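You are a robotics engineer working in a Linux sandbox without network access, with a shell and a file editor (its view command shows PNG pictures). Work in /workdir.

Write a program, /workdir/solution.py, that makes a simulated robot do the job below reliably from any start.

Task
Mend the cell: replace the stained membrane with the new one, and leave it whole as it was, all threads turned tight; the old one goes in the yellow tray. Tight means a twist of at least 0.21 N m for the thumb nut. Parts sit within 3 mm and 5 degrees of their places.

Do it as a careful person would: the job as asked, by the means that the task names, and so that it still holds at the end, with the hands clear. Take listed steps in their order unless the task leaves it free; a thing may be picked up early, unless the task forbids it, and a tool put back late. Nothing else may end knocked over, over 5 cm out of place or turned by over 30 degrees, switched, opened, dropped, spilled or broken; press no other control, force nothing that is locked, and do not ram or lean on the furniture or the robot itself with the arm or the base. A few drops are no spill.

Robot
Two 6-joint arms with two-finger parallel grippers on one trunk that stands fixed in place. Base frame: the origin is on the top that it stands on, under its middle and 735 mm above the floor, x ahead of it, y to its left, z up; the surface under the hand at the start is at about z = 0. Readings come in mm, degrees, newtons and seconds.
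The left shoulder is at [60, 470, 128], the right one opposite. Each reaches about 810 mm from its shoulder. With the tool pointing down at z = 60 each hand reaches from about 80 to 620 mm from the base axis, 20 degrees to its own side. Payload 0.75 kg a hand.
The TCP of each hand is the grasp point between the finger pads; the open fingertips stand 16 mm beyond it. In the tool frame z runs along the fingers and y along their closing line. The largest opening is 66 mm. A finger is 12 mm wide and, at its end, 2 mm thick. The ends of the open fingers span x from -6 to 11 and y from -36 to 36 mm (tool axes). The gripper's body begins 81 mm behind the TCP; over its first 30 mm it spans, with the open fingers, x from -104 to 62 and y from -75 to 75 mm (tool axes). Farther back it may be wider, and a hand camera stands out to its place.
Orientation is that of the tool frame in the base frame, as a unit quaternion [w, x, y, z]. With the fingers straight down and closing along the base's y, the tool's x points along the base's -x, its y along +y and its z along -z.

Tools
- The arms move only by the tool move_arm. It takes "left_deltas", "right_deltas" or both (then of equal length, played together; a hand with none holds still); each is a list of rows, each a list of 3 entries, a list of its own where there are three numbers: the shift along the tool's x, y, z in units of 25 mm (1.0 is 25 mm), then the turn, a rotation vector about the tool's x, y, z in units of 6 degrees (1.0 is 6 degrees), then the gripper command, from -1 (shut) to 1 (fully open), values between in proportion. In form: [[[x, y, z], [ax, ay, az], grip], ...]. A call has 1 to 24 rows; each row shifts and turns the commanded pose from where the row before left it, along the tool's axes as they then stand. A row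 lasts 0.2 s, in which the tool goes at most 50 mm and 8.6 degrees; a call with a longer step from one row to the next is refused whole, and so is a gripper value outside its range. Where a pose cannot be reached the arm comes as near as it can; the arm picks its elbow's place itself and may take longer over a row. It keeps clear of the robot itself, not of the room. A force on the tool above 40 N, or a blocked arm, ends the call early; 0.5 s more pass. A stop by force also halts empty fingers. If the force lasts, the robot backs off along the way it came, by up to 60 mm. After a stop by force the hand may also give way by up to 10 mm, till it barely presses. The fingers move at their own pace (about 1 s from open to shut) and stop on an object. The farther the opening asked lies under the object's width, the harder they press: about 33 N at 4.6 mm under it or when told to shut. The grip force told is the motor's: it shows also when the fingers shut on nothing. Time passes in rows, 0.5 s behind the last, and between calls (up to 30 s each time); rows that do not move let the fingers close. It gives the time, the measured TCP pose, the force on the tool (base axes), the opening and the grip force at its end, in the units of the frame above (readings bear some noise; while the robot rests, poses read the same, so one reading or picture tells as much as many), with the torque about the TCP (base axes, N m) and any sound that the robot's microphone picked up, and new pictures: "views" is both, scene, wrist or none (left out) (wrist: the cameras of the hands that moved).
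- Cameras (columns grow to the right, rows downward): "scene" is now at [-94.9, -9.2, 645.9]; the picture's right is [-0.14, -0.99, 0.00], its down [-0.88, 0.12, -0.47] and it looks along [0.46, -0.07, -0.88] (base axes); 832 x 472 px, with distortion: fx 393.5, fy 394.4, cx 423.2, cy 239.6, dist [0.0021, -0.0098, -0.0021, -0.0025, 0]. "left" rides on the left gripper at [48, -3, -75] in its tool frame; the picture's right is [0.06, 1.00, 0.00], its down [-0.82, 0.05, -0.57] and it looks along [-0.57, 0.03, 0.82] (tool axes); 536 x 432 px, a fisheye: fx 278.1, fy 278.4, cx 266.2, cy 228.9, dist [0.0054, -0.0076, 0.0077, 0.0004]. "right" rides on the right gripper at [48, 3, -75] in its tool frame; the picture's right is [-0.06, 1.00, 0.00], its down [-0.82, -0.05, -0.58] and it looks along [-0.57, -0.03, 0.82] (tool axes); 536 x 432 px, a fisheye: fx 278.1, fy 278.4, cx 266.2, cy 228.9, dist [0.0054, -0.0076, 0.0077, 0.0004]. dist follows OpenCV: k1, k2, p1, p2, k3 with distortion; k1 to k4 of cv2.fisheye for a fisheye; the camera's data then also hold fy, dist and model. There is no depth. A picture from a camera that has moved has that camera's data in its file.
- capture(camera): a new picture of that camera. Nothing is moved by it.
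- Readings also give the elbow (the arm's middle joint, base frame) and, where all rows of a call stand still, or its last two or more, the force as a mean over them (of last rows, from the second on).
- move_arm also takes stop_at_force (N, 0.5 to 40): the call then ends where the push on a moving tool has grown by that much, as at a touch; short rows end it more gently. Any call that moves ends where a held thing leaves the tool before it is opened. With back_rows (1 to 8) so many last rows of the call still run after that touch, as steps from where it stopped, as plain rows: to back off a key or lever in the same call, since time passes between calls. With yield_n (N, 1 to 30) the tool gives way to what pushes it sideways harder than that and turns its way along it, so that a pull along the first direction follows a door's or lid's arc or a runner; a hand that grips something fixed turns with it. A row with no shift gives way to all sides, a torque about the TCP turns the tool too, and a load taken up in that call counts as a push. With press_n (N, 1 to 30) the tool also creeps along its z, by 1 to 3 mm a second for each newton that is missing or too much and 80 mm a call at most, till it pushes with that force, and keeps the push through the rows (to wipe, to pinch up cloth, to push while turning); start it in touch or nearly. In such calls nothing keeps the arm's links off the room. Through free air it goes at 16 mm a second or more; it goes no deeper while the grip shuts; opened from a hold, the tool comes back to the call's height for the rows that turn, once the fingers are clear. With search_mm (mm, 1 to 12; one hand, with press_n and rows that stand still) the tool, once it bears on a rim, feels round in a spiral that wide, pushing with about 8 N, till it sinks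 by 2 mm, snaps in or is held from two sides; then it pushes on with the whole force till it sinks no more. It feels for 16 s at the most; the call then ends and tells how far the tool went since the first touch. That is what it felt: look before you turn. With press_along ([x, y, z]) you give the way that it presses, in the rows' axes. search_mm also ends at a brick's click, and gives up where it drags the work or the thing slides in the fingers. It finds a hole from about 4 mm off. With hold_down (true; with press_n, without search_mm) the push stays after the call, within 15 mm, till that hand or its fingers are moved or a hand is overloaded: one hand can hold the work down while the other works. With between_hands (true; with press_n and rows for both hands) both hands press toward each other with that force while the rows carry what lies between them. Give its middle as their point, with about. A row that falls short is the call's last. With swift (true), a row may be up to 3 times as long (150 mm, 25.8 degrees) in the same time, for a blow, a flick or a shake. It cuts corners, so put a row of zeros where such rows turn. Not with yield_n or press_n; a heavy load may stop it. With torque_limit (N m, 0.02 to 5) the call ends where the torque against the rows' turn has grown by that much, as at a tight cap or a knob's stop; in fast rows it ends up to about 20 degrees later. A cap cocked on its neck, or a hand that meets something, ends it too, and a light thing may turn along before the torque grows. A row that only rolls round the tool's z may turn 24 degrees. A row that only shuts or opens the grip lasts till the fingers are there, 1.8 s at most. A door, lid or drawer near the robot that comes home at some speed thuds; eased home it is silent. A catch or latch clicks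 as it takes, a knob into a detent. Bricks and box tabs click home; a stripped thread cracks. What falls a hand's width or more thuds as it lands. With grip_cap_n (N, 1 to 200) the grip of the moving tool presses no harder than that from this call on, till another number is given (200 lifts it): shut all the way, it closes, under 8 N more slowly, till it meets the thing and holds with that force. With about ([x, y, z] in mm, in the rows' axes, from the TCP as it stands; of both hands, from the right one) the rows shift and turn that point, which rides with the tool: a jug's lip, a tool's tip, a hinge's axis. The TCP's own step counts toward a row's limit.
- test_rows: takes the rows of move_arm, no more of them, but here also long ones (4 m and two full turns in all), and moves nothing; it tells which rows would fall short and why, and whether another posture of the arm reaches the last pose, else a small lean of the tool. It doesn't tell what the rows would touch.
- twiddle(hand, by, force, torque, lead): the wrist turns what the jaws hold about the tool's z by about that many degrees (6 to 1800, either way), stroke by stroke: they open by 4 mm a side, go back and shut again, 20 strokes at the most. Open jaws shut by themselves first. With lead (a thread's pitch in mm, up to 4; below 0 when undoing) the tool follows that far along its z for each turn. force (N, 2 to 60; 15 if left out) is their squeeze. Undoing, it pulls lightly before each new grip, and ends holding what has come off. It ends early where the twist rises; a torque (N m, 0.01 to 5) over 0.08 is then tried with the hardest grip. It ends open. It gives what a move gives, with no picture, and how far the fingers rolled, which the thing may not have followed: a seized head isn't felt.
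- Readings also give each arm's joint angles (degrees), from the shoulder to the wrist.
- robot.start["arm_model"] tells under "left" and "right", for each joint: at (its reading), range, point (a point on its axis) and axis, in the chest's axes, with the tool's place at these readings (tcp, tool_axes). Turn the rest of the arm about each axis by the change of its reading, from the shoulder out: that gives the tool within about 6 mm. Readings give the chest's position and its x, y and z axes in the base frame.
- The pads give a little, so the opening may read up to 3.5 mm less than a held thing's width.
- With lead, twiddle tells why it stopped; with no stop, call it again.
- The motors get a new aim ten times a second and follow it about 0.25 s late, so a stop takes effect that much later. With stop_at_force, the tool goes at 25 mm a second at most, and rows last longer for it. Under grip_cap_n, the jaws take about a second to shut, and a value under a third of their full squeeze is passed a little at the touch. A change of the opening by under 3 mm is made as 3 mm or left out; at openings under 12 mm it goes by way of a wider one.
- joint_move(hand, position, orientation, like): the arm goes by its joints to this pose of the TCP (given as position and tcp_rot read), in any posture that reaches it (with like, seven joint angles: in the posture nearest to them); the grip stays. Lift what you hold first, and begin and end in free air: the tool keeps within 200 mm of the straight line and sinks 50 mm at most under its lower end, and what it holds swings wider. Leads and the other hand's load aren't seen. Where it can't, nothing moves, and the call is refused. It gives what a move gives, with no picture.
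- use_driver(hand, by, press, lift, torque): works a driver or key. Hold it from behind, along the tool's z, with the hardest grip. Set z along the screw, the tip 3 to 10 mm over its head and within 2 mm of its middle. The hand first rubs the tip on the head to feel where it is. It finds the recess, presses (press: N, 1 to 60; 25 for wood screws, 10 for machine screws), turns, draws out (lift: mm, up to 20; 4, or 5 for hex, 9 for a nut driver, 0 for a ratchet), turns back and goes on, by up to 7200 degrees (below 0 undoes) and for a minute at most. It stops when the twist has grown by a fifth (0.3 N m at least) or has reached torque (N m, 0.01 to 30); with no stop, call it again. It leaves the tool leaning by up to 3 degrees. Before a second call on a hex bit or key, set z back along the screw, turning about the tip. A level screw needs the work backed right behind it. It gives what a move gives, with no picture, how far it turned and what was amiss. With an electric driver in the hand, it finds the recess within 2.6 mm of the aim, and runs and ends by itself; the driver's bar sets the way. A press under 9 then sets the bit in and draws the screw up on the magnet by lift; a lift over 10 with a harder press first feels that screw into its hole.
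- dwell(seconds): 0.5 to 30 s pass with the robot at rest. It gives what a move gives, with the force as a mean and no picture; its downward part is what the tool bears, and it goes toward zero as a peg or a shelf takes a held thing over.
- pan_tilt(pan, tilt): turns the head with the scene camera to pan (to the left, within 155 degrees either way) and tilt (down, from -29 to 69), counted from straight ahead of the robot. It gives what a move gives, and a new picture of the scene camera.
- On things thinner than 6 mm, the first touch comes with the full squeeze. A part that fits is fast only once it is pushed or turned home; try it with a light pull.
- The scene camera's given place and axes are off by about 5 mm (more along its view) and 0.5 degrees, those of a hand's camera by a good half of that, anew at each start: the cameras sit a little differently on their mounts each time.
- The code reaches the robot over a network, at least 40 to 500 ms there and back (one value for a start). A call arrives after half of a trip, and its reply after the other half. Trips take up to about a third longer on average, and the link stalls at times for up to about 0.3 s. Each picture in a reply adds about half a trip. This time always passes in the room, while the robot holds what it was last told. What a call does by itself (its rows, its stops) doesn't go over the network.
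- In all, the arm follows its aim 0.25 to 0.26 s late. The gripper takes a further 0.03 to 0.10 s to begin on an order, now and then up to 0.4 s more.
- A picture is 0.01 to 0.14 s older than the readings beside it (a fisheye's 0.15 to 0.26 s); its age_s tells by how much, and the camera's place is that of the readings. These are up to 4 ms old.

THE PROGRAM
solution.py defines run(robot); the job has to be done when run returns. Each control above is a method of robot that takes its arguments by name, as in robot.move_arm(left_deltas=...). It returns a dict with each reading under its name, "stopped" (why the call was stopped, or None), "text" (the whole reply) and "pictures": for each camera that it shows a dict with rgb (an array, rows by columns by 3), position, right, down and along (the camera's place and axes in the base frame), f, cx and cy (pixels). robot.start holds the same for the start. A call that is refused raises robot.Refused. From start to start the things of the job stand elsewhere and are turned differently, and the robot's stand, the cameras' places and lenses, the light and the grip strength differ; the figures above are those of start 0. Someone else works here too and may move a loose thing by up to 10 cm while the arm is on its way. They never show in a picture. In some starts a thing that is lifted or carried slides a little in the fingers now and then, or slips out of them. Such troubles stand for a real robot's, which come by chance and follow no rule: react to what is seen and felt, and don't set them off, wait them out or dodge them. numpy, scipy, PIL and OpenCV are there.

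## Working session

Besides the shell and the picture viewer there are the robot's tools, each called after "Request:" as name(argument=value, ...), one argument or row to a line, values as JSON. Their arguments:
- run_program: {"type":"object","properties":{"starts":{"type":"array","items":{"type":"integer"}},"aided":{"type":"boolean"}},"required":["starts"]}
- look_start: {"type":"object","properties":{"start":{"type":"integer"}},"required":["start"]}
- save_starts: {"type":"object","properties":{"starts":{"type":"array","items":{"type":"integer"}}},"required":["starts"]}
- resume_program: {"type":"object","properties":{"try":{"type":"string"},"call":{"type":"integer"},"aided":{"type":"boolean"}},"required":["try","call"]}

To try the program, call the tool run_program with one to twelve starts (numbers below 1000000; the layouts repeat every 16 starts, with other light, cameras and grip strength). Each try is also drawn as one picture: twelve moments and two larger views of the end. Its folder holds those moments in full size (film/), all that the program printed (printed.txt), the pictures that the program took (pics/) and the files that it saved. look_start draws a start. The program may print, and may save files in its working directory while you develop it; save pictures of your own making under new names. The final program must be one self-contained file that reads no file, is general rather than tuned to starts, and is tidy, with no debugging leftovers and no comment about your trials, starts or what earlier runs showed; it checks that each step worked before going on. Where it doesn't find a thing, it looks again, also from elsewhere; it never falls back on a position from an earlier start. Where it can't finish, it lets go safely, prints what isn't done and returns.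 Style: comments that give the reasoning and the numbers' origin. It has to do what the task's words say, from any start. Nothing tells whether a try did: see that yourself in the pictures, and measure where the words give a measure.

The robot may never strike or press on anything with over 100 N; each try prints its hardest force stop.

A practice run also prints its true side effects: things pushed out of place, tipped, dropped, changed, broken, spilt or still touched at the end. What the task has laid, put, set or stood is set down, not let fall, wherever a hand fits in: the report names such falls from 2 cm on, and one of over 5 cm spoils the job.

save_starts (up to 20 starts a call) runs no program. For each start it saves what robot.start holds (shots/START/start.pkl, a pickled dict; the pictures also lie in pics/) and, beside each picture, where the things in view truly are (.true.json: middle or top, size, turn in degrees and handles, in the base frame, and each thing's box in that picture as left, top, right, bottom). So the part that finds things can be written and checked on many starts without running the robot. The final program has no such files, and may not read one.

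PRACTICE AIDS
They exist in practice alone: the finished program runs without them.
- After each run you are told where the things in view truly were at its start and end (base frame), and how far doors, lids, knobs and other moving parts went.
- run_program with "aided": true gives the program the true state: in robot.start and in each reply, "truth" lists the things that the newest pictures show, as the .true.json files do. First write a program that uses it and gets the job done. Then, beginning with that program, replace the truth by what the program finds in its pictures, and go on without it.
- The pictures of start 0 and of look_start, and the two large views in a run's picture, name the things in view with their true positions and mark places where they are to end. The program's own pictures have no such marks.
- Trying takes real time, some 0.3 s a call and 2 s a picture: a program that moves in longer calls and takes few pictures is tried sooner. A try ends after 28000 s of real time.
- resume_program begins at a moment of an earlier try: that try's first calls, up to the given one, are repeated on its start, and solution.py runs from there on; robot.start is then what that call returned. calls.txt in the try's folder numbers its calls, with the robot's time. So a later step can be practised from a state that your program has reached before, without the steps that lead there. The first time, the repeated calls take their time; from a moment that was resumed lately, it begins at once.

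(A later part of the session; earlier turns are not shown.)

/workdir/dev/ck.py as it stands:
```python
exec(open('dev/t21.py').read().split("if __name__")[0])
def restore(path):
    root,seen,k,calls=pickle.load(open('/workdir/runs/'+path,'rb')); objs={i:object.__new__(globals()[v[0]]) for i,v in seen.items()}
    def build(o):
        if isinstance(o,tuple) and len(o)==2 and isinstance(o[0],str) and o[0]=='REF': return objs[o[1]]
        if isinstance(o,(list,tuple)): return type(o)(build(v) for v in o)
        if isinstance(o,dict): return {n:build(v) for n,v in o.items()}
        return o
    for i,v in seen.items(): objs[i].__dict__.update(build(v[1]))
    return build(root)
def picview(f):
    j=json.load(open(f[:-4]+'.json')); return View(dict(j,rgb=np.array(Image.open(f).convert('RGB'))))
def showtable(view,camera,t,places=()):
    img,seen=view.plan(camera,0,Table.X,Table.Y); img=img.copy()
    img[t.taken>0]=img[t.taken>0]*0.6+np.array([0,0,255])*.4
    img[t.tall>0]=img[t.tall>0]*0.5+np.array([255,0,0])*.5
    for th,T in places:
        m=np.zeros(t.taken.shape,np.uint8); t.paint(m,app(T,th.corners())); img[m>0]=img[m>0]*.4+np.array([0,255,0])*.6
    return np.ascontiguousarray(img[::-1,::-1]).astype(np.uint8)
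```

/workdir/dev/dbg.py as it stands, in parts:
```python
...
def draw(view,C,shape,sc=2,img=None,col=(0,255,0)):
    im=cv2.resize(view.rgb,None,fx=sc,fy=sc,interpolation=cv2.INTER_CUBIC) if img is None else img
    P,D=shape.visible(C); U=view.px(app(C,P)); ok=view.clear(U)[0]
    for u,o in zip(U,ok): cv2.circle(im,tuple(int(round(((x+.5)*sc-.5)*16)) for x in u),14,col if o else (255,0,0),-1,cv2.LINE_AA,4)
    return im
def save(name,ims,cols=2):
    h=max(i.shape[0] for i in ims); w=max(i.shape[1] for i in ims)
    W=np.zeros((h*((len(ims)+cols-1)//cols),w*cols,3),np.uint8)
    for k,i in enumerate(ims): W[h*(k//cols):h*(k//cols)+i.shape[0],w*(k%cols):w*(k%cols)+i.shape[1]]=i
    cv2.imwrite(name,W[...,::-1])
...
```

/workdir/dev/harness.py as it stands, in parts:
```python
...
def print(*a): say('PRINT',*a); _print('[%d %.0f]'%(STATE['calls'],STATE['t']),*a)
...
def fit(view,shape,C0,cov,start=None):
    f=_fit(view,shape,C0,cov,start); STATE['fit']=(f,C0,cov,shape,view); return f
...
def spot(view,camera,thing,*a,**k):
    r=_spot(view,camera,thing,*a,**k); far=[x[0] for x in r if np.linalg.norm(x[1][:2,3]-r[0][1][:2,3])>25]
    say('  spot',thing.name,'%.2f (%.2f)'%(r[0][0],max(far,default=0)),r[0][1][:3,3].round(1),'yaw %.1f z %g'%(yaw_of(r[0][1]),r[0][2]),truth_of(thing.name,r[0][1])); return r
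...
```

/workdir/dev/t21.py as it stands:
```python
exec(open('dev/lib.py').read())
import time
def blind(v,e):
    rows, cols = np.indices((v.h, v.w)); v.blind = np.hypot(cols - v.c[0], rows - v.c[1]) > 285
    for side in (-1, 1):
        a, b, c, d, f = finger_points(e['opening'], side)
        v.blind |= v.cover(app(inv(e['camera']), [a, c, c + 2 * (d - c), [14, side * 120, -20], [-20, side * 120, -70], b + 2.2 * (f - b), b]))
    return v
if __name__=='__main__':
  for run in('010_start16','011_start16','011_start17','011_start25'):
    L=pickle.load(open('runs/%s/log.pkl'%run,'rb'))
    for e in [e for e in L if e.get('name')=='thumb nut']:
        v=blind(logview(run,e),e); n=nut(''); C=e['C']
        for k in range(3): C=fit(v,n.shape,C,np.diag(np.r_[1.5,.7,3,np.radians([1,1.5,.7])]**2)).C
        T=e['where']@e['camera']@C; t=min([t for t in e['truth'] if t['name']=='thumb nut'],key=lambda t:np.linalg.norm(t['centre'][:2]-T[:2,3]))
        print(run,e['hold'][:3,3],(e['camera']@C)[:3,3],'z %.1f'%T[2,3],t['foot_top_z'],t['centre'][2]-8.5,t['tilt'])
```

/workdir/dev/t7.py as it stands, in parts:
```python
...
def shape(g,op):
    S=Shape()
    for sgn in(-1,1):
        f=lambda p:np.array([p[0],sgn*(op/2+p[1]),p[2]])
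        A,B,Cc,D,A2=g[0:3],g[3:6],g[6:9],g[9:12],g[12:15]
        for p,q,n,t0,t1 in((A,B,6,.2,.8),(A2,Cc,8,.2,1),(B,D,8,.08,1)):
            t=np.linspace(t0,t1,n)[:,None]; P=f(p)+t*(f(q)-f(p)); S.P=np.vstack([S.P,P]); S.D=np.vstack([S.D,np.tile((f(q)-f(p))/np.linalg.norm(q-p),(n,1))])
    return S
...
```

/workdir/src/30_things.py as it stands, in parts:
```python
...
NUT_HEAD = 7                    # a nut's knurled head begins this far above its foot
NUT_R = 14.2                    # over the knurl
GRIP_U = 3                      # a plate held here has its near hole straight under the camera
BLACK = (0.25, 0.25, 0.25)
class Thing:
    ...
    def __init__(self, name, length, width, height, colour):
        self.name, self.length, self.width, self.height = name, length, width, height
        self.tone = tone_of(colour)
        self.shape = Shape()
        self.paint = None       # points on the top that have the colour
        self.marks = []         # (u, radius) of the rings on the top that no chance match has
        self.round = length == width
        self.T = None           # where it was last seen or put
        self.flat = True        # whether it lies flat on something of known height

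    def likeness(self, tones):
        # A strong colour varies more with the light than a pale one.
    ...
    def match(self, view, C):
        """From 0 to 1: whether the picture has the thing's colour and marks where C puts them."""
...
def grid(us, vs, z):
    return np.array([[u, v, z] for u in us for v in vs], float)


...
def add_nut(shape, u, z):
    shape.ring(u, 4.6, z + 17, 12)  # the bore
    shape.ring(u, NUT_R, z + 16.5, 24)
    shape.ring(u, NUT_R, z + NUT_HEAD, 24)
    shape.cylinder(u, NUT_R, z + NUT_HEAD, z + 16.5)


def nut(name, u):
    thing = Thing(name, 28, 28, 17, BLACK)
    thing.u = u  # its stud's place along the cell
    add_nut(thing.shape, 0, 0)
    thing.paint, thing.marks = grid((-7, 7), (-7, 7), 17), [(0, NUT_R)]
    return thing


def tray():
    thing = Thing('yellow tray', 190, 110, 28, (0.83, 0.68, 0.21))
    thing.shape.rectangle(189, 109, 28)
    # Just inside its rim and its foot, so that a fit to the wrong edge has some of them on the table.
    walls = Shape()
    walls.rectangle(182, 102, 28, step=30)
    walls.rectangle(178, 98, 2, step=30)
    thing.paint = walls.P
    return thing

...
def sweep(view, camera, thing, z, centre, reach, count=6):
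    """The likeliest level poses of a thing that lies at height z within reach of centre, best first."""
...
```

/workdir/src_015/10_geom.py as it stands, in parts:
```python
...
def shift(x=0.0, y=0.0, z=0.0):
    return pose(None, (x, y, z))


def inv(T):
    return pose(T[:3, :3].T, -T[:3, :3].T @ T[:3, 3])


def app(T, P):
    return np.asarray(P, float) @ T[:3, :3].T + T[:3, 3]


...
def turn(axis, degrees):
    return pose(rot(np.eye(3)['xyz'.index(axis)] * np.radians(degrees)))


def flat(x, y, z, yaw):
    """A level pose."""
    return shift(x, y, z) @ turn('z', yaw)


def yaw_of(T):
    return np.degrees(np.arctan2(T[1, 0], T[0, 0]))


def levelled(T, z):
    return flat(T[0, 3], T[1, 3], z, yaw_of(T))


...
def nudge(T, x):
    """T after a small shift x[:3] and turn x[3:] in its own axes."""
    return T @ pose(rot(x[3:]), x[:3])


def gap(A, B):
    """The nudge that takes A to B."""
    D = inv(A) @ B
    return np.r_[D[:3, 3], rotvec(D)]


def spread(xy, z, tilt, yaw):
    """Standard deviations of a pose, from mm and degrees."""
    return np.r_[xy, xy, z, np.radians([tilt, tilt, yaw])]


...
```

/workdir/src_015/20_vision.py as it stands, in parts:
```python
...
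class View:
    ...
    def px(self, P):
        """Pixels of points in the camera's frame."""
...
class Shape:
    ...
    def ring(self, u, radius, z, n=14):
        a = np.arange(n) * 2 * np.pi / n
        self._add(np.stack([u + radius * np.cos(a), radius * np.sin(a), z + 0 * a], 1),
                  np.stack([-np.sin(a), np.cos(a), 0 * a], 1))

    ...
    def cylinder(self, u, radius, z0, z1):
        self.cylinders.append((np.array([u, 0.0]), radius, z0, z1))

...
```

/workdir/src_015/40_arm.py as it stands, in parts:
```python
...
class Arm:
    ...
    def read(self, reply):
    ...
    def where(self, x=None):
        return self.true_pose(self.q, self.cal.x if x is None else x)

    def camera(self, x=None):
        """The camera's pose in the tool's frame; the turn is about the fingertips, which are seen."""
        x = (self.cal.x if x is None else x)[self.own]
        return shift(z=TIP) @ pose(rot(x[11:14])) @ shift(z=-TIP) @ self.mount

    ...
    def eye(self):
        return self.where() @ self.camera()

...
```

Request:
run_program(
  starts=[1,5,9],
  aided=true,
)

```text
start 1: the program ran to its end; ended at 353 s after 174 calls; force stops 0; side effects: none; picture: runs/017_start1/film.png
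truly, at the start (base frame, mm): new membrane middle [93.0, 150.0, 21.0], turned -86.0 degrees; seal frame middle [260.0, 35.0, 51.0], turned -90.0 degrees; feed spacer middle [260.0, 35.0, 57.0], turned -90.0 degrees; cover block middle [260.0, 35.0, 69.0], turned -90.0 degrees; clamp plate middle [260.0, 35.0, 81.0], turned -90.0 degrees; thumb nut middle [260.0, 87.0, 93.0], turned -90.0 degrees; thumb nut middle [260.0, -17.0, 93.0], turned -90.0 degrees; stained membrane middle [260.0, 35.0, 45.0], turned -90.0 degrees; yellow tray inside top [180.0, -200.0, 4.0], turned -90.0 degrees; cell leaflet middle [454.0, 35.0, 133.0], turned -90.0 degrees; tray middle [180.0, -200.0, 14.0], turned -90.0 degrees; membrane rest middle [93.0, 150.0, 9.0], turned -86.0 degrees; model leaflet middle [570.0, -291.0, 133.0], turned 0.0 degrees; box leaflet middle [570.0, 361.0, 133.0], turned -180.0 degrees; oxygen stem middle [332.0, -500.0, 53.0], turned 90.0 degrees; oxygen stem middle [395.0, -500.0, 53.0], turned 90.0 degrees
truly, at the end (base frame, mm): new membrane middle [93.0, 150.0, 21.0], turned -86.0 degrees; seal frame middle [260.0, 35.0, 51.0], turned -90.0 degrees; feed spacer middle [260.0, 35.0, 57.0], turned -90.0 degrees; cover block middle [260.0, 35.0, 69.0], turned -90.0 degrees; clamp plate middle [260.0, 35.0, 81.0], turned -90.0 degrees; thumb nut middle [236.0, 216.0, 14.0], turned -113.0 degrees; thumb nut middle [85.0, -102.0, 9.0], turned 42.0 degrees; stained membrane middle [260.0, 35.0, 45.0], turned -90.0 degrees; yellow tray inside top [180.0, -200.0, 4.0], turned -90.0 degrees; tray middle [180.0, -200.0, 14.0], turned -90.0 degrees; membrane rest middle [93.0, 150.0, 9.0], turned -86.0 degrees; desiccant pot middle [250.0, 570.0, 10.0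], turned 175.0 degrees; oxygen stem middle [205.0, -500.0, 53.0], turned 90.0 degrees; brown sample box right front ear middle [406.0, 514.0, 2.0], turned to -0.0 degrees (shut 90.0, open 0.0); oxygen stem middle [268.0, -500.0, 53.0], turned 90.0 degrees; box leaflet middle [570.0, 361.0, 133.0], turned -180.0 degrees
truly, parts that move: brown sample box right front ear turns from 90 (shut) to 0 (open) degrees: -0 at the start, -0 to -0 on the way, -0 at the end; brown sample box inner wall turns from 90 (shut) to 0 (open) degrees: 0 at the start, 0 to 0 on the way, 0 at the end
drop 20 [([-6.0, 4.0, 9.0], 0)]
drop 35 [([-16.0, 4.0, 14.0], 90)]
drop 114 [([-1.0, 3.0, 9.0], 0)]
drop 114 [([15.0, 40.0, 9.0], 180)]

start 5: the program ran to its end; ended at 377 s after 178 calls; force stops 0; side effects: none; picture: runs/017_start5/film.png
truly, at the start (base frame, mm): new membrane middle [84.0, 194.0, 21.0], turned -127.0 degrees; seal frame middle [260.0, -15.0, 51.0], turned -90.0 degrees; feed spacer middle [260.0, -15.0, 57.0], turned -90.0 degrees; cover block middle [260.0, -15.0, 69.0], turned -90.0 degrees; clamp plate middle [260.0, -15.0, 81.0], turned -90.0 degrees; thumb nut middle [260.0, 37.0, 93.0], turned -90.0 degrees; thumb nut middle [260.0, -67.0, 93.0], turned -90.0 degrees; stained membrane middle [260.0, -15.0, 45.0], turned -90.0 degrees; yellow tray inside top [180.0, -250.0, 4.0], turned -90.0 degrees; cell leaflet middle [424.0, -14.0, 133.0], turned -92.0 degrees; tray middle [180.0, -250.0, 14.0], turned -90.0 degrees; model leaflet middle [570.0, -341.0, 133.0], turned 0.0 degrees; membrane rest middle [84.0, 194.0, 9.0], turned -127.0 degrees; oxygen stem middle [332.0, -550.0, 53.0], turned 90.0 degrees; oxygen stem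 middle [395.0, -550.0, 53.0], turned 90.0 degrees; oxygen stem middle [268.0, -550.0, 53.0], turned 90.0 degrees
truly, at the end (base frame, mm): new membrane middle [84.0, 194.0, 21.0], turned -127.0 degrees; seal frame middle [260.0, -15.0, 51.0], turned -90.0 degrees; feed spacer middle [260.0, -15.0, 57.0], turned -90.0 degrees; cover block middle [260.0, -15.0, 69.0], turned -90.0 degrees; clamp plate middle [260.0, -15.0, 81.0], turned -90.0 degrees; thumb nut middle [202.0, 70.0, 9.0], turned -56.0 degrees; thumb nut middle [127.0, -4.0, 9.0], turned -28.0 degrees; stained membrane middle [260.0, -15.0, 45.0], turned -90.0 degrees; yellow tray inside top [180.0, -250.0, 4.0], turned -90.0 degrees; tray middle [180.0, -250.0, 14.0], turned -90.0 degrees; cell leaflet middle [424.0, -14.0, 133.0], turned -92.0 degrees; membrane rest middle [84.0, 194.0, 9.0], turned -127.0 degrees; desiccant pot middle [250.0, 520.0, 10.0], turned 175.0 degrees; brown sample box right front ear middle [406.0, 464.0, 2.0], turned to -0.0 degrees (shut 90.0, open 0.0); brown sample box inner wall middle [353.0, 570.0, 2.0], turned to 0.0 degrees (shut 90.0, open 0.0); brown sample box wall top middle [380.0, 570.0, 2.0], turned to -0.0 degrees (shut 90.0, open 0.0)
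truly, parts that move: brown sample box right front ear turns from 90 (shut) to 0 (open) degrees: -0 at the start, -0 to -0 on the way, -0 at the end; brown sample box inner wall turns from 90 (shut) to 0 (open) degrees: 0 at the start, 0 to 0 on the way, 0 at the end; brown sample box wall top turns from 90 (shut) to 0 (open) degrees: -0 at the start, -0 to -0 on the way, -0 at the end
drop 20 [([3.0, 1.0, 9.0], 0)]
drop 35 [([42.0, -12.0, 9.0], 180)]
drop 114 [([4.0, -17.0, 9.0], 0)]
drop 114 []

start 9: the program ran to its end; ended at 354 s after 158 calls; force stops 0; side effects: none; picture: runs/017_start9/film.png
truly, at the start (base frame, mm): new membrane middle [306.0, 328.0, 21.0], turned -112.0 degrees; seal frame middle [310.0, 35.0, 51.0], turned -90.0 degrees; feed spacer middle [310.0, 35.0, 57.0], turned -90.0 degrees; cover block middle [310.0, 35.0, 69.0], turned -90.0 degrees; clamp plate middle [310.0, 35.0, 81.0], turned -90.0 degrees; thumb nut middle [310.0, 87.0, 93.0], turned -90.0 degrees; thumb nut middle [310.0, -17.0, 93.0], turned -90.0 degrees; stained membrane middle [310.0, 35.0, 45.0], turned -90.0 degrees; yellow tray inside top [197.0, 75.0, 4.0], turned -94.0 degrees; cell leaflet middle [504.0, 35.0, 133.0], turned -90.0 degrees; tray middle [197.0, 75.0, 14.0], turned -94.0 degrees; membrane rest middle [306.0, 328.0, 9.0], turned -112.0 degrees; model leaflet middle [620.0, -291.0, 133.0], turned 0.0 degrees; box leaflet middle [620.0, 361.0, 133.0], turned -180.0 degrees; oxygen stem middle [318.0, -500.0, 53.0], turned 90.0 degrees; oxygen stem middle [382.0, -500.0, 53.0], turned 90.0 degrees
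truly, at the end (base frame, mm): new membrane middle [306.0, 328.0, 21.0], turned -112.0 degrees; seal frame middle [310.0, 35.0, 51.0], turned -90.0 degrees; feed spacer middle [310.0, 35.0, 57.0], turned -90.0 degrees; cover block middle [310.0, 35.0, 69.0], turned -90.0 degrees; clamp plate middle [310.0, 35.0, 81.0], turned -90.0 degrees; thumb nut middle [342.0, 201.0, 9.0], turned -84.0 degrees; thumb nut middle [389.0, -155.0, 9.0], turned -151.0 degrees; stained membrane middle [310.0, 35.0, 45.0], turned -90.0 degrees; yellow tray inside top [197.0, 75.0, 4.0], turned -94.0 degrees; tray middle [197.0, 75.0, 14.0], turned -94.0 degrees; membrane rest middle [306.0, 328.0, 9.0], turned -112.0 degrees; cell leaflet middle [504.0, 35.0, 133.0], turned -90.0 degrees; desiccant pot middle [300.0, 570.0, 10.0], turned 175.0 degrees; brown sample box right front ear middle [456.0, 514.0, 2.0], turned to -0.0 degrees (shut 90.0, open 0.0); oxygen stem middle [255.0, -500.0, 53.0], turned 90.0 degrees; oxygen stem middle [318.0, -500.0, 53.0], turned 90.0 degrees
truly, parts that move: brown sample box right front ear turns from 90 (shut) to 0 (open) degrees: -0 at the start, -0 to -0 on the way, -0 at the end; brown sample box inner wall turns from 90 (shut) to 0 (open) degrees: 0 at the start, 0 to 0 on the way, 0 at the end
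drop 20 [([-1.0, 5.0, 9.0], 0)]
drop 35 [([34.0, -15.0, 9.0], 180)]
drop 114 []
```

```bash
cd /workdir; ls runs/017_start*/ck*; for s in 1 5 9; do ls runs/017_start$s/pics/*.png | xargs -n1 basename | tr '\n' ' '; echo; done; grep -n "spot\|lay\|jaws 36" runs/017_start1/log.txt | cut -c1-160
```

```text
runs/017_start1/ck_f_103.pkl
runs/017_start1/ck_f_85.pkl
runs/017_start1/ck_s_156.pkl
runs/017_start1/ck_s_174.pkl
runs/017_start5/ck_f_100.pkl
runs/017_start5/ck_f_82.pkl
runs/017_start5/ck_s_154.pkl
runs/017_start5/ck_s_178.pkl
runs/017_start9/ck_f_103.pkl
runs/017_start9/ck_f_84.pkl
runs/017_start9/ck_s_158.pkl
000_left.png 000_right.png 000_scene.png 004_scene.png 005_scene.png 006_scene.png 007_scene.png 009_left.png 010_left.png 013_left.png 015_left.png 018_left.png 020_left.png 024_right.png 025_right.png 028_right.png 030_right.png 033_right.png 035_right.png 039_left.png 101_left.png 102_scene.png 106_left.png 109_left.png 111_left.png 114_left.png 116_left.png 123_left.png 127_left.png 131_right.png 182_right.png 183_scene.png 187_right.png 189_right.png 191_right.png 194_right.png 196_right.png 202_right.png 207_right.png 
000_left.png 000_right.png 000_scene.png 004_scene.png 005_scene.png 006_scene.png 007_scene.png 009_left.png 010_left.png 013_left.png 016_left.png 018_left.png 021_left.png 025_right.png 026_right.png 029_right.png 032_right.png 034_right.png 037_right.png 041_left.png 100_left.png 101_scene.png 105_left.png 108_left.png 110_left.png 113_left.png 115_left.png 122_left.png 126_left.png 130_right.png 183_right.png 184_scene.png 188_right.png 190_right.png 192_right.png 200_right.png 202_right.png 205_right.png 210_right.png 214_right.png 
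000_left.png 000_right.png 000_scene.png 004_scene.png 005_scene.png 006_scene.png 007_scene.png 009_left.png 010_left.png 013_left.png 016_left.png 019_left.png 021_left.png 025_right.png 026_right.png 029_right.png 032_right.png 035_right.png 037_right.png 041_left.png 102_left.png 103_scene.png 107_left.png 110_left.png 112_left.png 115_left.png 117_left.png 125_left.png 130_left.png 133_right.png 187_right.png 188_scene.png 192_right.png 
1:[3 8]   spot cell 0.44 (0.25) [265.4  37.5  -1.6] yaw 90.1 z 0 
2:[4 10]   spot yellow tray 0.63 (0.00) [ 184.3 -194.5   -1.2] yaw 90.4 z 0 true [180.0, -200.0] z0.0 yaw -90.0 tilt 0
3:[5 13]   spot new membrane 0.55 (0.11) [ 99.  151.1  17.1] yaw 93.7 z 18 true [93.0, 150.0] z18.0 yaw -86.0 tilt 0
62:[83 178]   jaws 36 -> 36.3 0.1 at [250.7 216.   46.2] F [-0.9 -1.1  2.8] Mz 0.07
63:[87 182]   spot first thumb nut 0.73 (0.44) [247.7 215.4   3.7] yaw -0.0 z 0 true [246.0, 216.0] z0.0 yaw -147.0 tilt 0
64:[87 182]   lay first thumb nut [247.7 215.4   3.7] yaw -0 tilt 8 flat True 0.0 true [246.0, 216.0] z0.0 yaw -147.0 tilt 0
65:[89 189]   spot first thumb nut 0.70 (0.15) [247.5 216.1   1.5] yaw 0.0 z 0 true [246.0, 216.0] z0.0 yaw -147.0 tilt 0
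72:[101 210]   jaws 36 -> 36.3 0.1 at [252.2 211.   58.4] F [-1.3 -0.8  1.1] Mz 0.09
120:[154 319]   jaws 36 -> 36.3 0.0 at [  69.7 -141.6  138.5] F [ 0.1  3.8 -0.5] Mz 0.13
121:[158 323]   spot second thumb nut 0.75 (0.46) [  70.2 -139.3    3. ] yaw 0.0 z 0 true [69.0, -139.0] z0.0 yaw -74.0 tilt 0
122:[158 323]   lay second thumb nut [  70.2 -139.3    3. ] yaw 0 tilt 9 flat True 0.0 true [69.0, -139.0] z0.0 yaw -74.0 tilt 0
123:[160 330]   spot second thumb nut 0.73 (0.16) [  70.2 -140.     1.3] yaw 0.0 z 0 true [69.0, -139.0] z0.0 yaw -74.0 tilt 0
131:[172 351]   jaws 36 -> 36.3 0.1 at [  68.8 -145.8  139.4] F [ 0.2 -1.8 -1. ] Mz 0.02
```

```bash
cd /workdir; cat > dev/t30.py <<'E'
exec(open('dev/ck.py').read())
ims=[]
for s,f in ((1,'127_left'),(1,'207_right'),(5,'126_left'),(5,'214_right'),(9,'130_left'),(1,'109_left')):
    v=picview('runs/017_start%d/pics/%s.png'%(s,f)); ims.append(v.rgb)
save('pics/m.png',ims,3)
E
python3 dev/t30.py
```

```text
(no output)
```

View /workdir/pics/m.png

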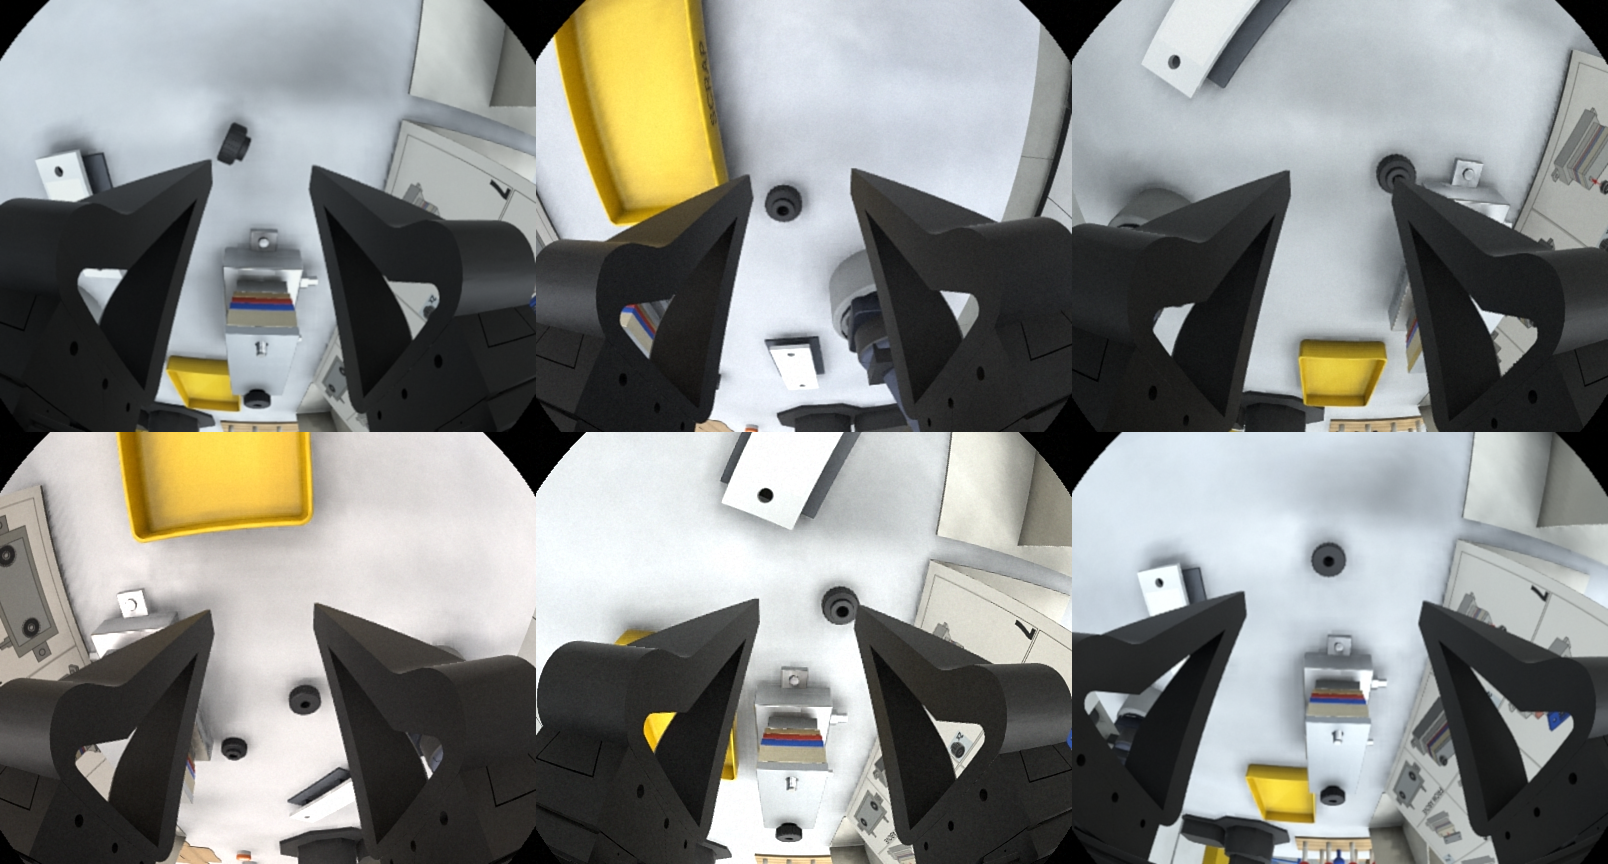

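```bash
cd /workdir; cat > dev/t30.py <<'E'
exec(open('dev/ck.py').read())
ims=[]
for s,f,c in ((1,'127_left',(234,143)),(1,'207_right',(247,203)),(5,'126_left',(323,173)),(5,'214_right',(304,267)),(9,'130_left',(303,173)),(1,'109_left',(256,126))):
    v=picview('runs/017_start%d/pics/%s.png'%(s,f)); im=v.rgb[c[1]-32:c[1]+32,c[0]-32:c[0]+32]
    ims.append(cv2.resize((255*(im/255.)**0.6).astype(np.uint8),None,fx=8,fy=8,interpolation=cv2.INTER_CUBIC))
save('pics/m.png',ims,3)
E
python3 dev/t30.py; python3 - <<'E'
import pickle
d=pickle.load(open('/workdir/shots/0/start.pkl','rb')); m=d['arm_model']['left']; print(m['at'],m['range']); print(m['axis']); print(m['point']); print(m['tcp'])
E
```

```text
[61.28, 24.61, 0.0, 47.26, 0.04, 109.43, 60.89] [[-175.0, 175.0], [-104.0, 70.0], [0.0, 0.0], [2.0, 178.0], [-175.0, 175.0], [-105.0, 126.0], [-175.0, 175.0]]
[[0.0, 0.0, -1.0], [0.8769, 0.4806, 0.0], [0.0, 0.0, 0.0], [0.8769, 0.4806, 0.0], [-0.4568, 0.8334, -0.3111], [0.877, 0.4804, -0.0007], [0.0116, -0.0197, 0.9997]]
[[60.0, 470.0, -48.0], [60.0, 470.0, 0.0], [60.0, 470.0, 0.0], [146.1, 313.0, 248.0], [237.4, 146.3, 310.2], [283.1, 62.9, 341.3], [281.9, 65.0, 236.6]]
[280.9, 66.9, 141.6]
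```

View /workdir/pics/m.png

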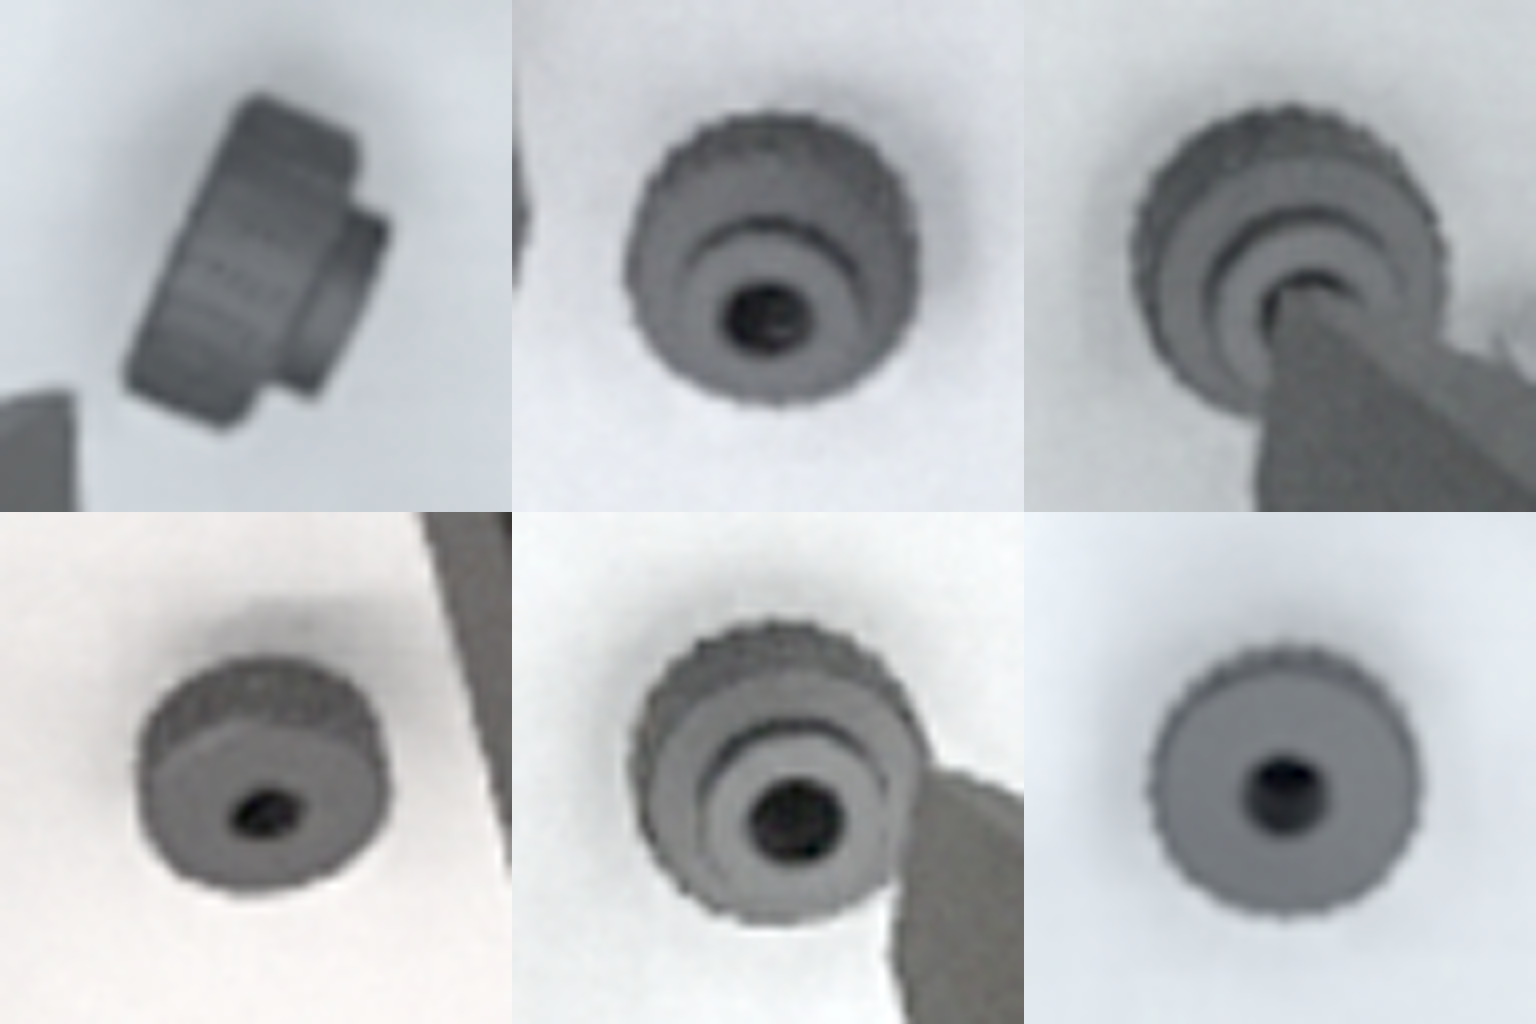

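```bash
cd /workdir; cat > dev/t33.py <<'E'
exec(open('dev/ck.py').read())
def nut2():
    thing=nut('n',0)
    for r,z,n in ((4.6,0,12),(8.5,0,20)): thing.shape.ring(0,r,z,n)
    thing.shape.cylinder(0,8.5,0,7)
    thing.paint=grid((-7,7),(-7,7),11.5)
    return thing
def nut_pose(K,tip):
    """K: level frame under the head's middle"""
    s,c=np.sin(np.radians(tip)),np.cos(np.radians(tip))
    h=max(r*abs(s)-z*c for r,z in((8.5,-11.5),(NUT_R,-5.5),(NUT_R,5.5)))
    return K@shift(z=h)@turn('y',tip)@shift(z=-11.5)
def classify(view,camera,n,xy):
    out=[]
    for tip in (0,46,90,180):
        for yaw in (range(0,360,20) if tip%180 else [0]):
            C=inv(camera)@nut_pose(flat(*xy,0,yaw),tip)
            R=nut_pose(np.eye(4),tip); 
            # doubt about the level frame
            J=np.stack([gap(R,nudge(np.eye(4),e*1e-5)@R)*1e5 for e in np.eye(6)],1); cov=J@np.diag(spread(4,1.5,1.5,12)**2)@J.T
            f=fit(view,n.shape,C,cov,C if tip%180 else None); out.append(((f.quality-.3)*f.count,f.quality,tip,yaw,f.C))
    return sorted(out,key=lambda o:-o[0])
if __name__=='__main__':
  ims=[]
  for s,f,ck in ((1,'127_left','f_103'),(1,'207_right','s_174'),(5,'126_left','f_100'),(5,'214_right','s_178'),(9,'130_left','f_103'),(1,'106_left','f_85'),(1,'187_right','s_156')):
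    job=restore('017_start%d/ck_%s.pkl'%(s,ck)); arm=job.arms[f.endswith('right')]; v=picview('runs/017_start%d/pics/%s.png'%(s,f)); v=blind(v,dict(opening=arm.opening,camera=arm.camera()))
    n=nut2(); t=time.time()
    r=spot(v,arm.eye(),n,[0],arm.where()[:2,3],130,spread(5,9,10,5)); print(s,f,[('%.2f'%x[0],x[1][:3,3].round()) for x in r[:3]])
    c=classify(v,arm.eye(),n,app(r[0][1],[0,0,11.5])[:2]); 
    print('   ',['%d: %.0f %.2f'%(tip,*max((x[0],x[1]) for x in c if x[2]==tip)) for tip in (0,46,90,180)],'%.1fs'%(time.time()-t),(arm.eye()@c[0][4])[:3,3].round(1))
    im=draw(v,c[0][4],n.shape,5); p=(v.px(c[0][4][:3,3])*5).astype(int); ims.append(im[max(0,p[1]-180):p[1]+180,p[0]-180:p[0]+180])
  save('pics/m.png',ims,4)
E
python3 dev/t33.py
```

```text
1 127_left [('0.29', array([124., 200.,   4.])), ('0.28', array([248., 106.,  24.])), ('0.28', array([233., 214.,  -3.]))]
    ['0: 1 0.32', '46: 13 0.56', '90: 8 0.44', '180: 5 0.42'] 2.8s [127.3 202.    7.7]
1 207_right [('0.60', array([  87., -103.,   -7.])), ('0.60', array([  86., -103.,   -7.])), ('0.59', array([  86., -103.,   -7.]))]
    ['0: 18 0.65', '46: 5 0.38', '90: 7 0.41', '180: 32 0.73'] 2.7s [  86.5 -102.8   16.3]
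5 126_left [('0.75', array([205.,  70.,  -0.])), ('0.73', array([205.,  70.,  -0.])), ('0.13', array([ 83., 141., -12.]))]
    ['0: 11 0.60', '46: 16 0.77', '90: 12 0.55', '180: 12 0.53'] 2.6s [208.2  66.6   4.9]
5 214_right [('0.73', array([127.,  -4.,  -1.])), ('0.72', array([127.,  -5.,  -1.])), ('0.71', array([127.,  -6.,   1.]))]
    ['0: 29 0.82', '46: 13 0.60', '90: 21 0.67', '180: 20 0.58'] 2.7s [128.   -4.2  -0.7]
9 130_left [('0.60', array([340., 204.,  -3.])), ('0.58', array([339., 205.,  -1.])), ('0.19', array([308., 122., -19.]))]
    ['0: 15 0.64', '46: 16 0.62', '90: 12 0.48', '180: 29 0.74'] 2.7s [341.  200.8  16.7]
1 106_left [('0.67', array([247., 217.,   0.])), ('0.26', array([124., 200.,   4.])), ('0.18', array([263., 126., -12.]))]
    ['0: 26 0.81', '46: 14 0.56', '90: 8 0.43', '180: 8 0.41'] 2.7s [247.5 216.4   0.7]
1 187_right [('0.68', array([  71., -139.,    4.])), ('0.68', array([  71., -139.,    4.])), ('0.67', array([  71., -139.,    4.]))]
    ['0: 26 0.80', '46: 14 0.57', '90: 11 0.46', '180: 9 0.43'] 2.7s [  70.6 -140.     0.4]
```

View /workdir/pics/m.png

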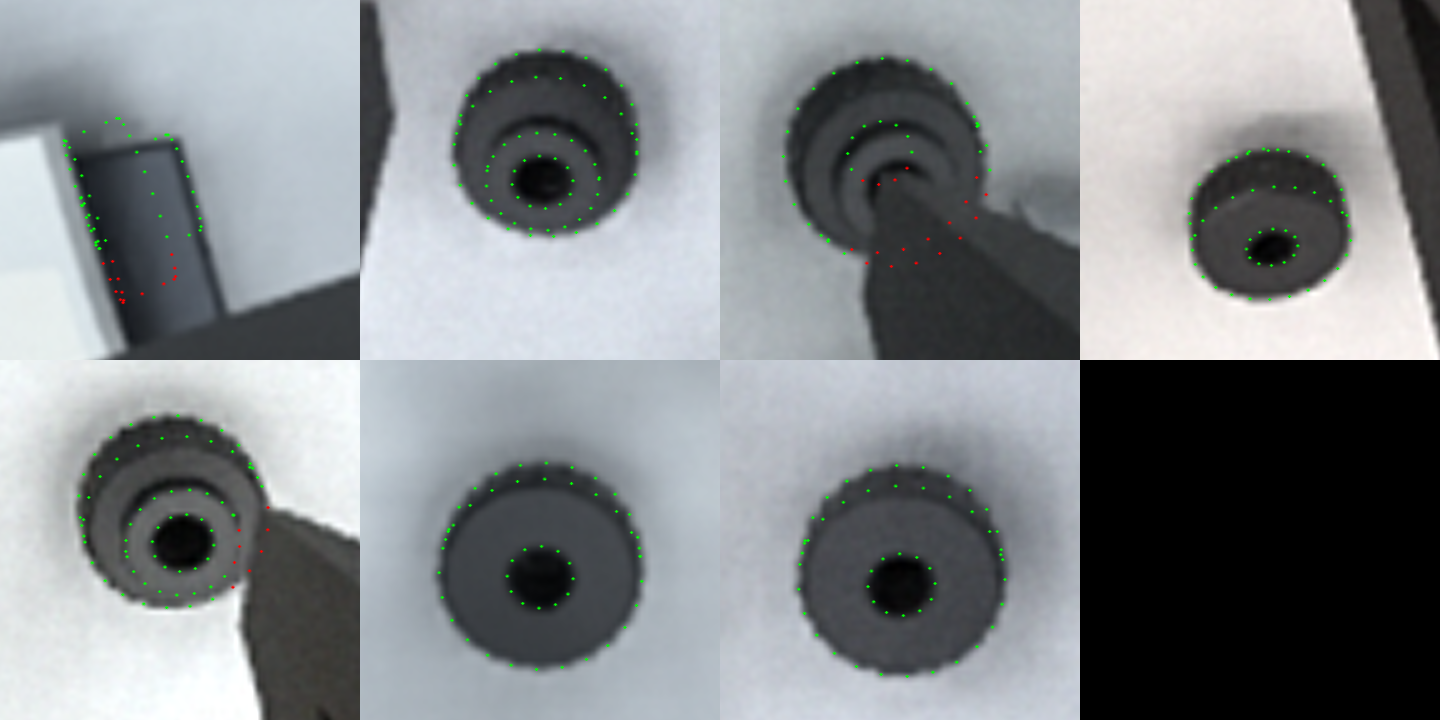

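```bash
cd /workdir; python3 - <<'E'
def sub(f,a,b,n=1):
    s=open(f).read(); assert s.count(a)>=1,(f,a); assert n==0 or s.count(a)==n,(f,a,s.count(a)); open(f,'w').write(s.replace(a,b))
T='src/30_things.py'; J='src/50_job.py'; B='src/35_table.py'; A='src/40_arm.py'
sub(T,'''NUT_R = 14.2                    # over the knurl
''','''NUT_MIDDLE = 11.5               # the middle of that head
NUT_R = 14.2                    # over the knurl
BOSS_R = 8.5                    # of the boss under the head
''')
sub(T,'''    add_nut(thing.shape, 0, 0)
    thing.paint, thing.marks = grid((-7, 7), (-7, 7), 17), [(0, NUT_R)]
    return thing
''','''    add_nut(thing.shape, 0, 0)
    thing.shape.ring(0, 4.6, 0, 12)
    thing.shape.ring(0, BOSS_R, 0, 20)
    thing.shape.cylinder(0, BOSS_R, 0, NUT_HEAD)
    thing.paint, thing.marks = grid((-7, 7), (-7, 7), 15), [(0, NUT_R)]
    return thing


def tipped(degrees):
    """The pose of a nut that rests tipped so far towards x, with the middle of its head over the origin."""
    s, c = np.sin(np.radians(degrees)), np.cos(np.radians(degrees))
    height = max(r * s + z * c for r, z in ((BOSS_R, NUT_MIDDLE), (NUT_R, 5.5), (NUT_R, -5.5)))
    return shift(z=height) @ turn('y', degrees) @ shift(z=-NUT_MIDDLE)
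''')
sub(T,'''        self.flat = True        # whether it lies flat on something of known height
''','''        self.flat = True        # whether it lies flat on something of known height
        self.tip = 0            # a fallen nut's pose is T @ tipped(tip)
''')
s=open(T).read()+'''def how_it_lies(view, camera, nut, T):
    """The likeliest way in which a nut lies at about the level pose T: its score, that pose and its tip."""
    found = []
    for tip in (0, 46, 90, 180):  # upright, on its boss and its rim, on its side, upside down
        lie = tipped(tip)
        J = np.stack([gap(lie, nudge(np.eye(4), e * 1e-5) @ lie) * 1e5 for e in np.eye(6)], 1)
        for yaw in range(0, 360, 24) if tip % 180 else [0]:
            C = inv(camera) @ T @ turn('z', yaw) @ lie
            seen = fit(view, nut.shape, C, J @ np.diag(spread(4, 1.5, 1.5, 14) ** 2) @ J.T, C if tip % 180 else None)
            # Edges are counted, not averaged: an upturned nut shows all that an upright one does, and its boss.
            score = (seen.quality - 0.3) * seen.count * nut.match(view, seen.C)
            found.append((score, levelled(camera @ seen.C @ inv(lie), T[2, 3]), tip))
    return max(found, key=lambda f: f[0])


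'''
open(T,'w').write(s)
E
cat > dev/t33.py <<'E'
exec(open('dev/ck.py').read())
ims=[]
for s,f,ck in ((1,'127_left','f_103'),(1,'207_right','s_174'),(5,'126_left','f_100'),(5,'214_right','s_178'),(9,'130_left','f_103'),(1,'106_left','f_85'),(1,'187_right','s_156')):
    job=restore('017_start%d/ck_%s.pkl'%(s,ck)); arm=job.arms[f.endswith('right')]; v=picview('runs/017_start%d/pics/%s.png'%(s,f)); v=blind(v,dict(opening=arm.opening,camera=arm.camera()))
    n=nut('n',0); t=time.time()
    r=[how_it_lies(v,arm.eye(),n,T) for T in sweep(v,arm.eye(),n,0,arm.where()[:2,3],130)]
    print(s,f,['%.0f %d %s %.0f'%(x[0],x[2],x[1][:2,3].round(),yaw_of(x[1])) for x in r],'%.1fs'%(time.time()-t))
    _,T,tip=max(r,key=lambda x:x[0]); C=inv(arm.eye())@T@tipped(tip)
    im=draw(v,C,n.shape,5); p=(v.px(C[:3,3])*5).astype(int); ims.append(im[max(0,p[1]-180):p[1]+180,p[0]-180:p[0]+180])
save('pics/m.png',ims,4)
E
python3 dev/t33.py
```

```text
1 127_left ['3 46 [263. 136.] -97', '25 90 [234. 218.] 158', '4 90 [230. 206.] 162', '3 180 [231. 100.] 0', '4 90 [240. 229.] 152', '2 46 [126. 209.] -169'] 8.4s
1 207_right ['25 180 [  87. -103.] 0', '24 180 [  86. -103.] 0', '24 180 [  87. -103.] 0', '25 180 [  87. -103.] 0', '25 180 [  87. -102.] 0', '25 180 [  87. -103.] 0'] 8.2s
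5 126_left ['8 180 [202.  74.] -0', '2 90 [252.  82.] -89', '-0 46 [ 83. 135.] 14', '8 180 [202.  74.] -0', '1 0 [254.  80.] 0', '0 90 [106. 181.] 140'] 8.0s
5 214_right ['25 0 [128.  -4.] -0', '24 0 [128.  -5.] -0', '23 0 [128.  -6.] -0', '24 0 [128.  -5.] -0', '25 0 [128.  -4.] -0', '24 0 [128.  -5.] -0'] 8.1s
9 130_left ['21 180 [341. 201.] 0', '4 46 [306. 138.] -99', '9 46 [317. 132.] -76', '21 180 [341. 201.] 0', '4 46 [305. 123.] -92', '2 90 [329. 121.] -60'] 8.1s
1 106_left ['19 0 [247. 216.] 0', '3 90 [261. 120.] -103', '3 46 [260. 132.] 69', '2 0 [262. 130.] 0', '3 180 [117. 197.] 0', '3 46 [251. 120.] -86'] 8.1s
1 187_right ['19 0 [  71. -140.] 0', '19 0 [  71. -140.] 0', '19 0 [  70. -140.] 0', '19 0 [  71. -140.] 0', '19 0 [  71. -140.] 0', '0 180 [ 123. -136.] -0'] 7.8s
```

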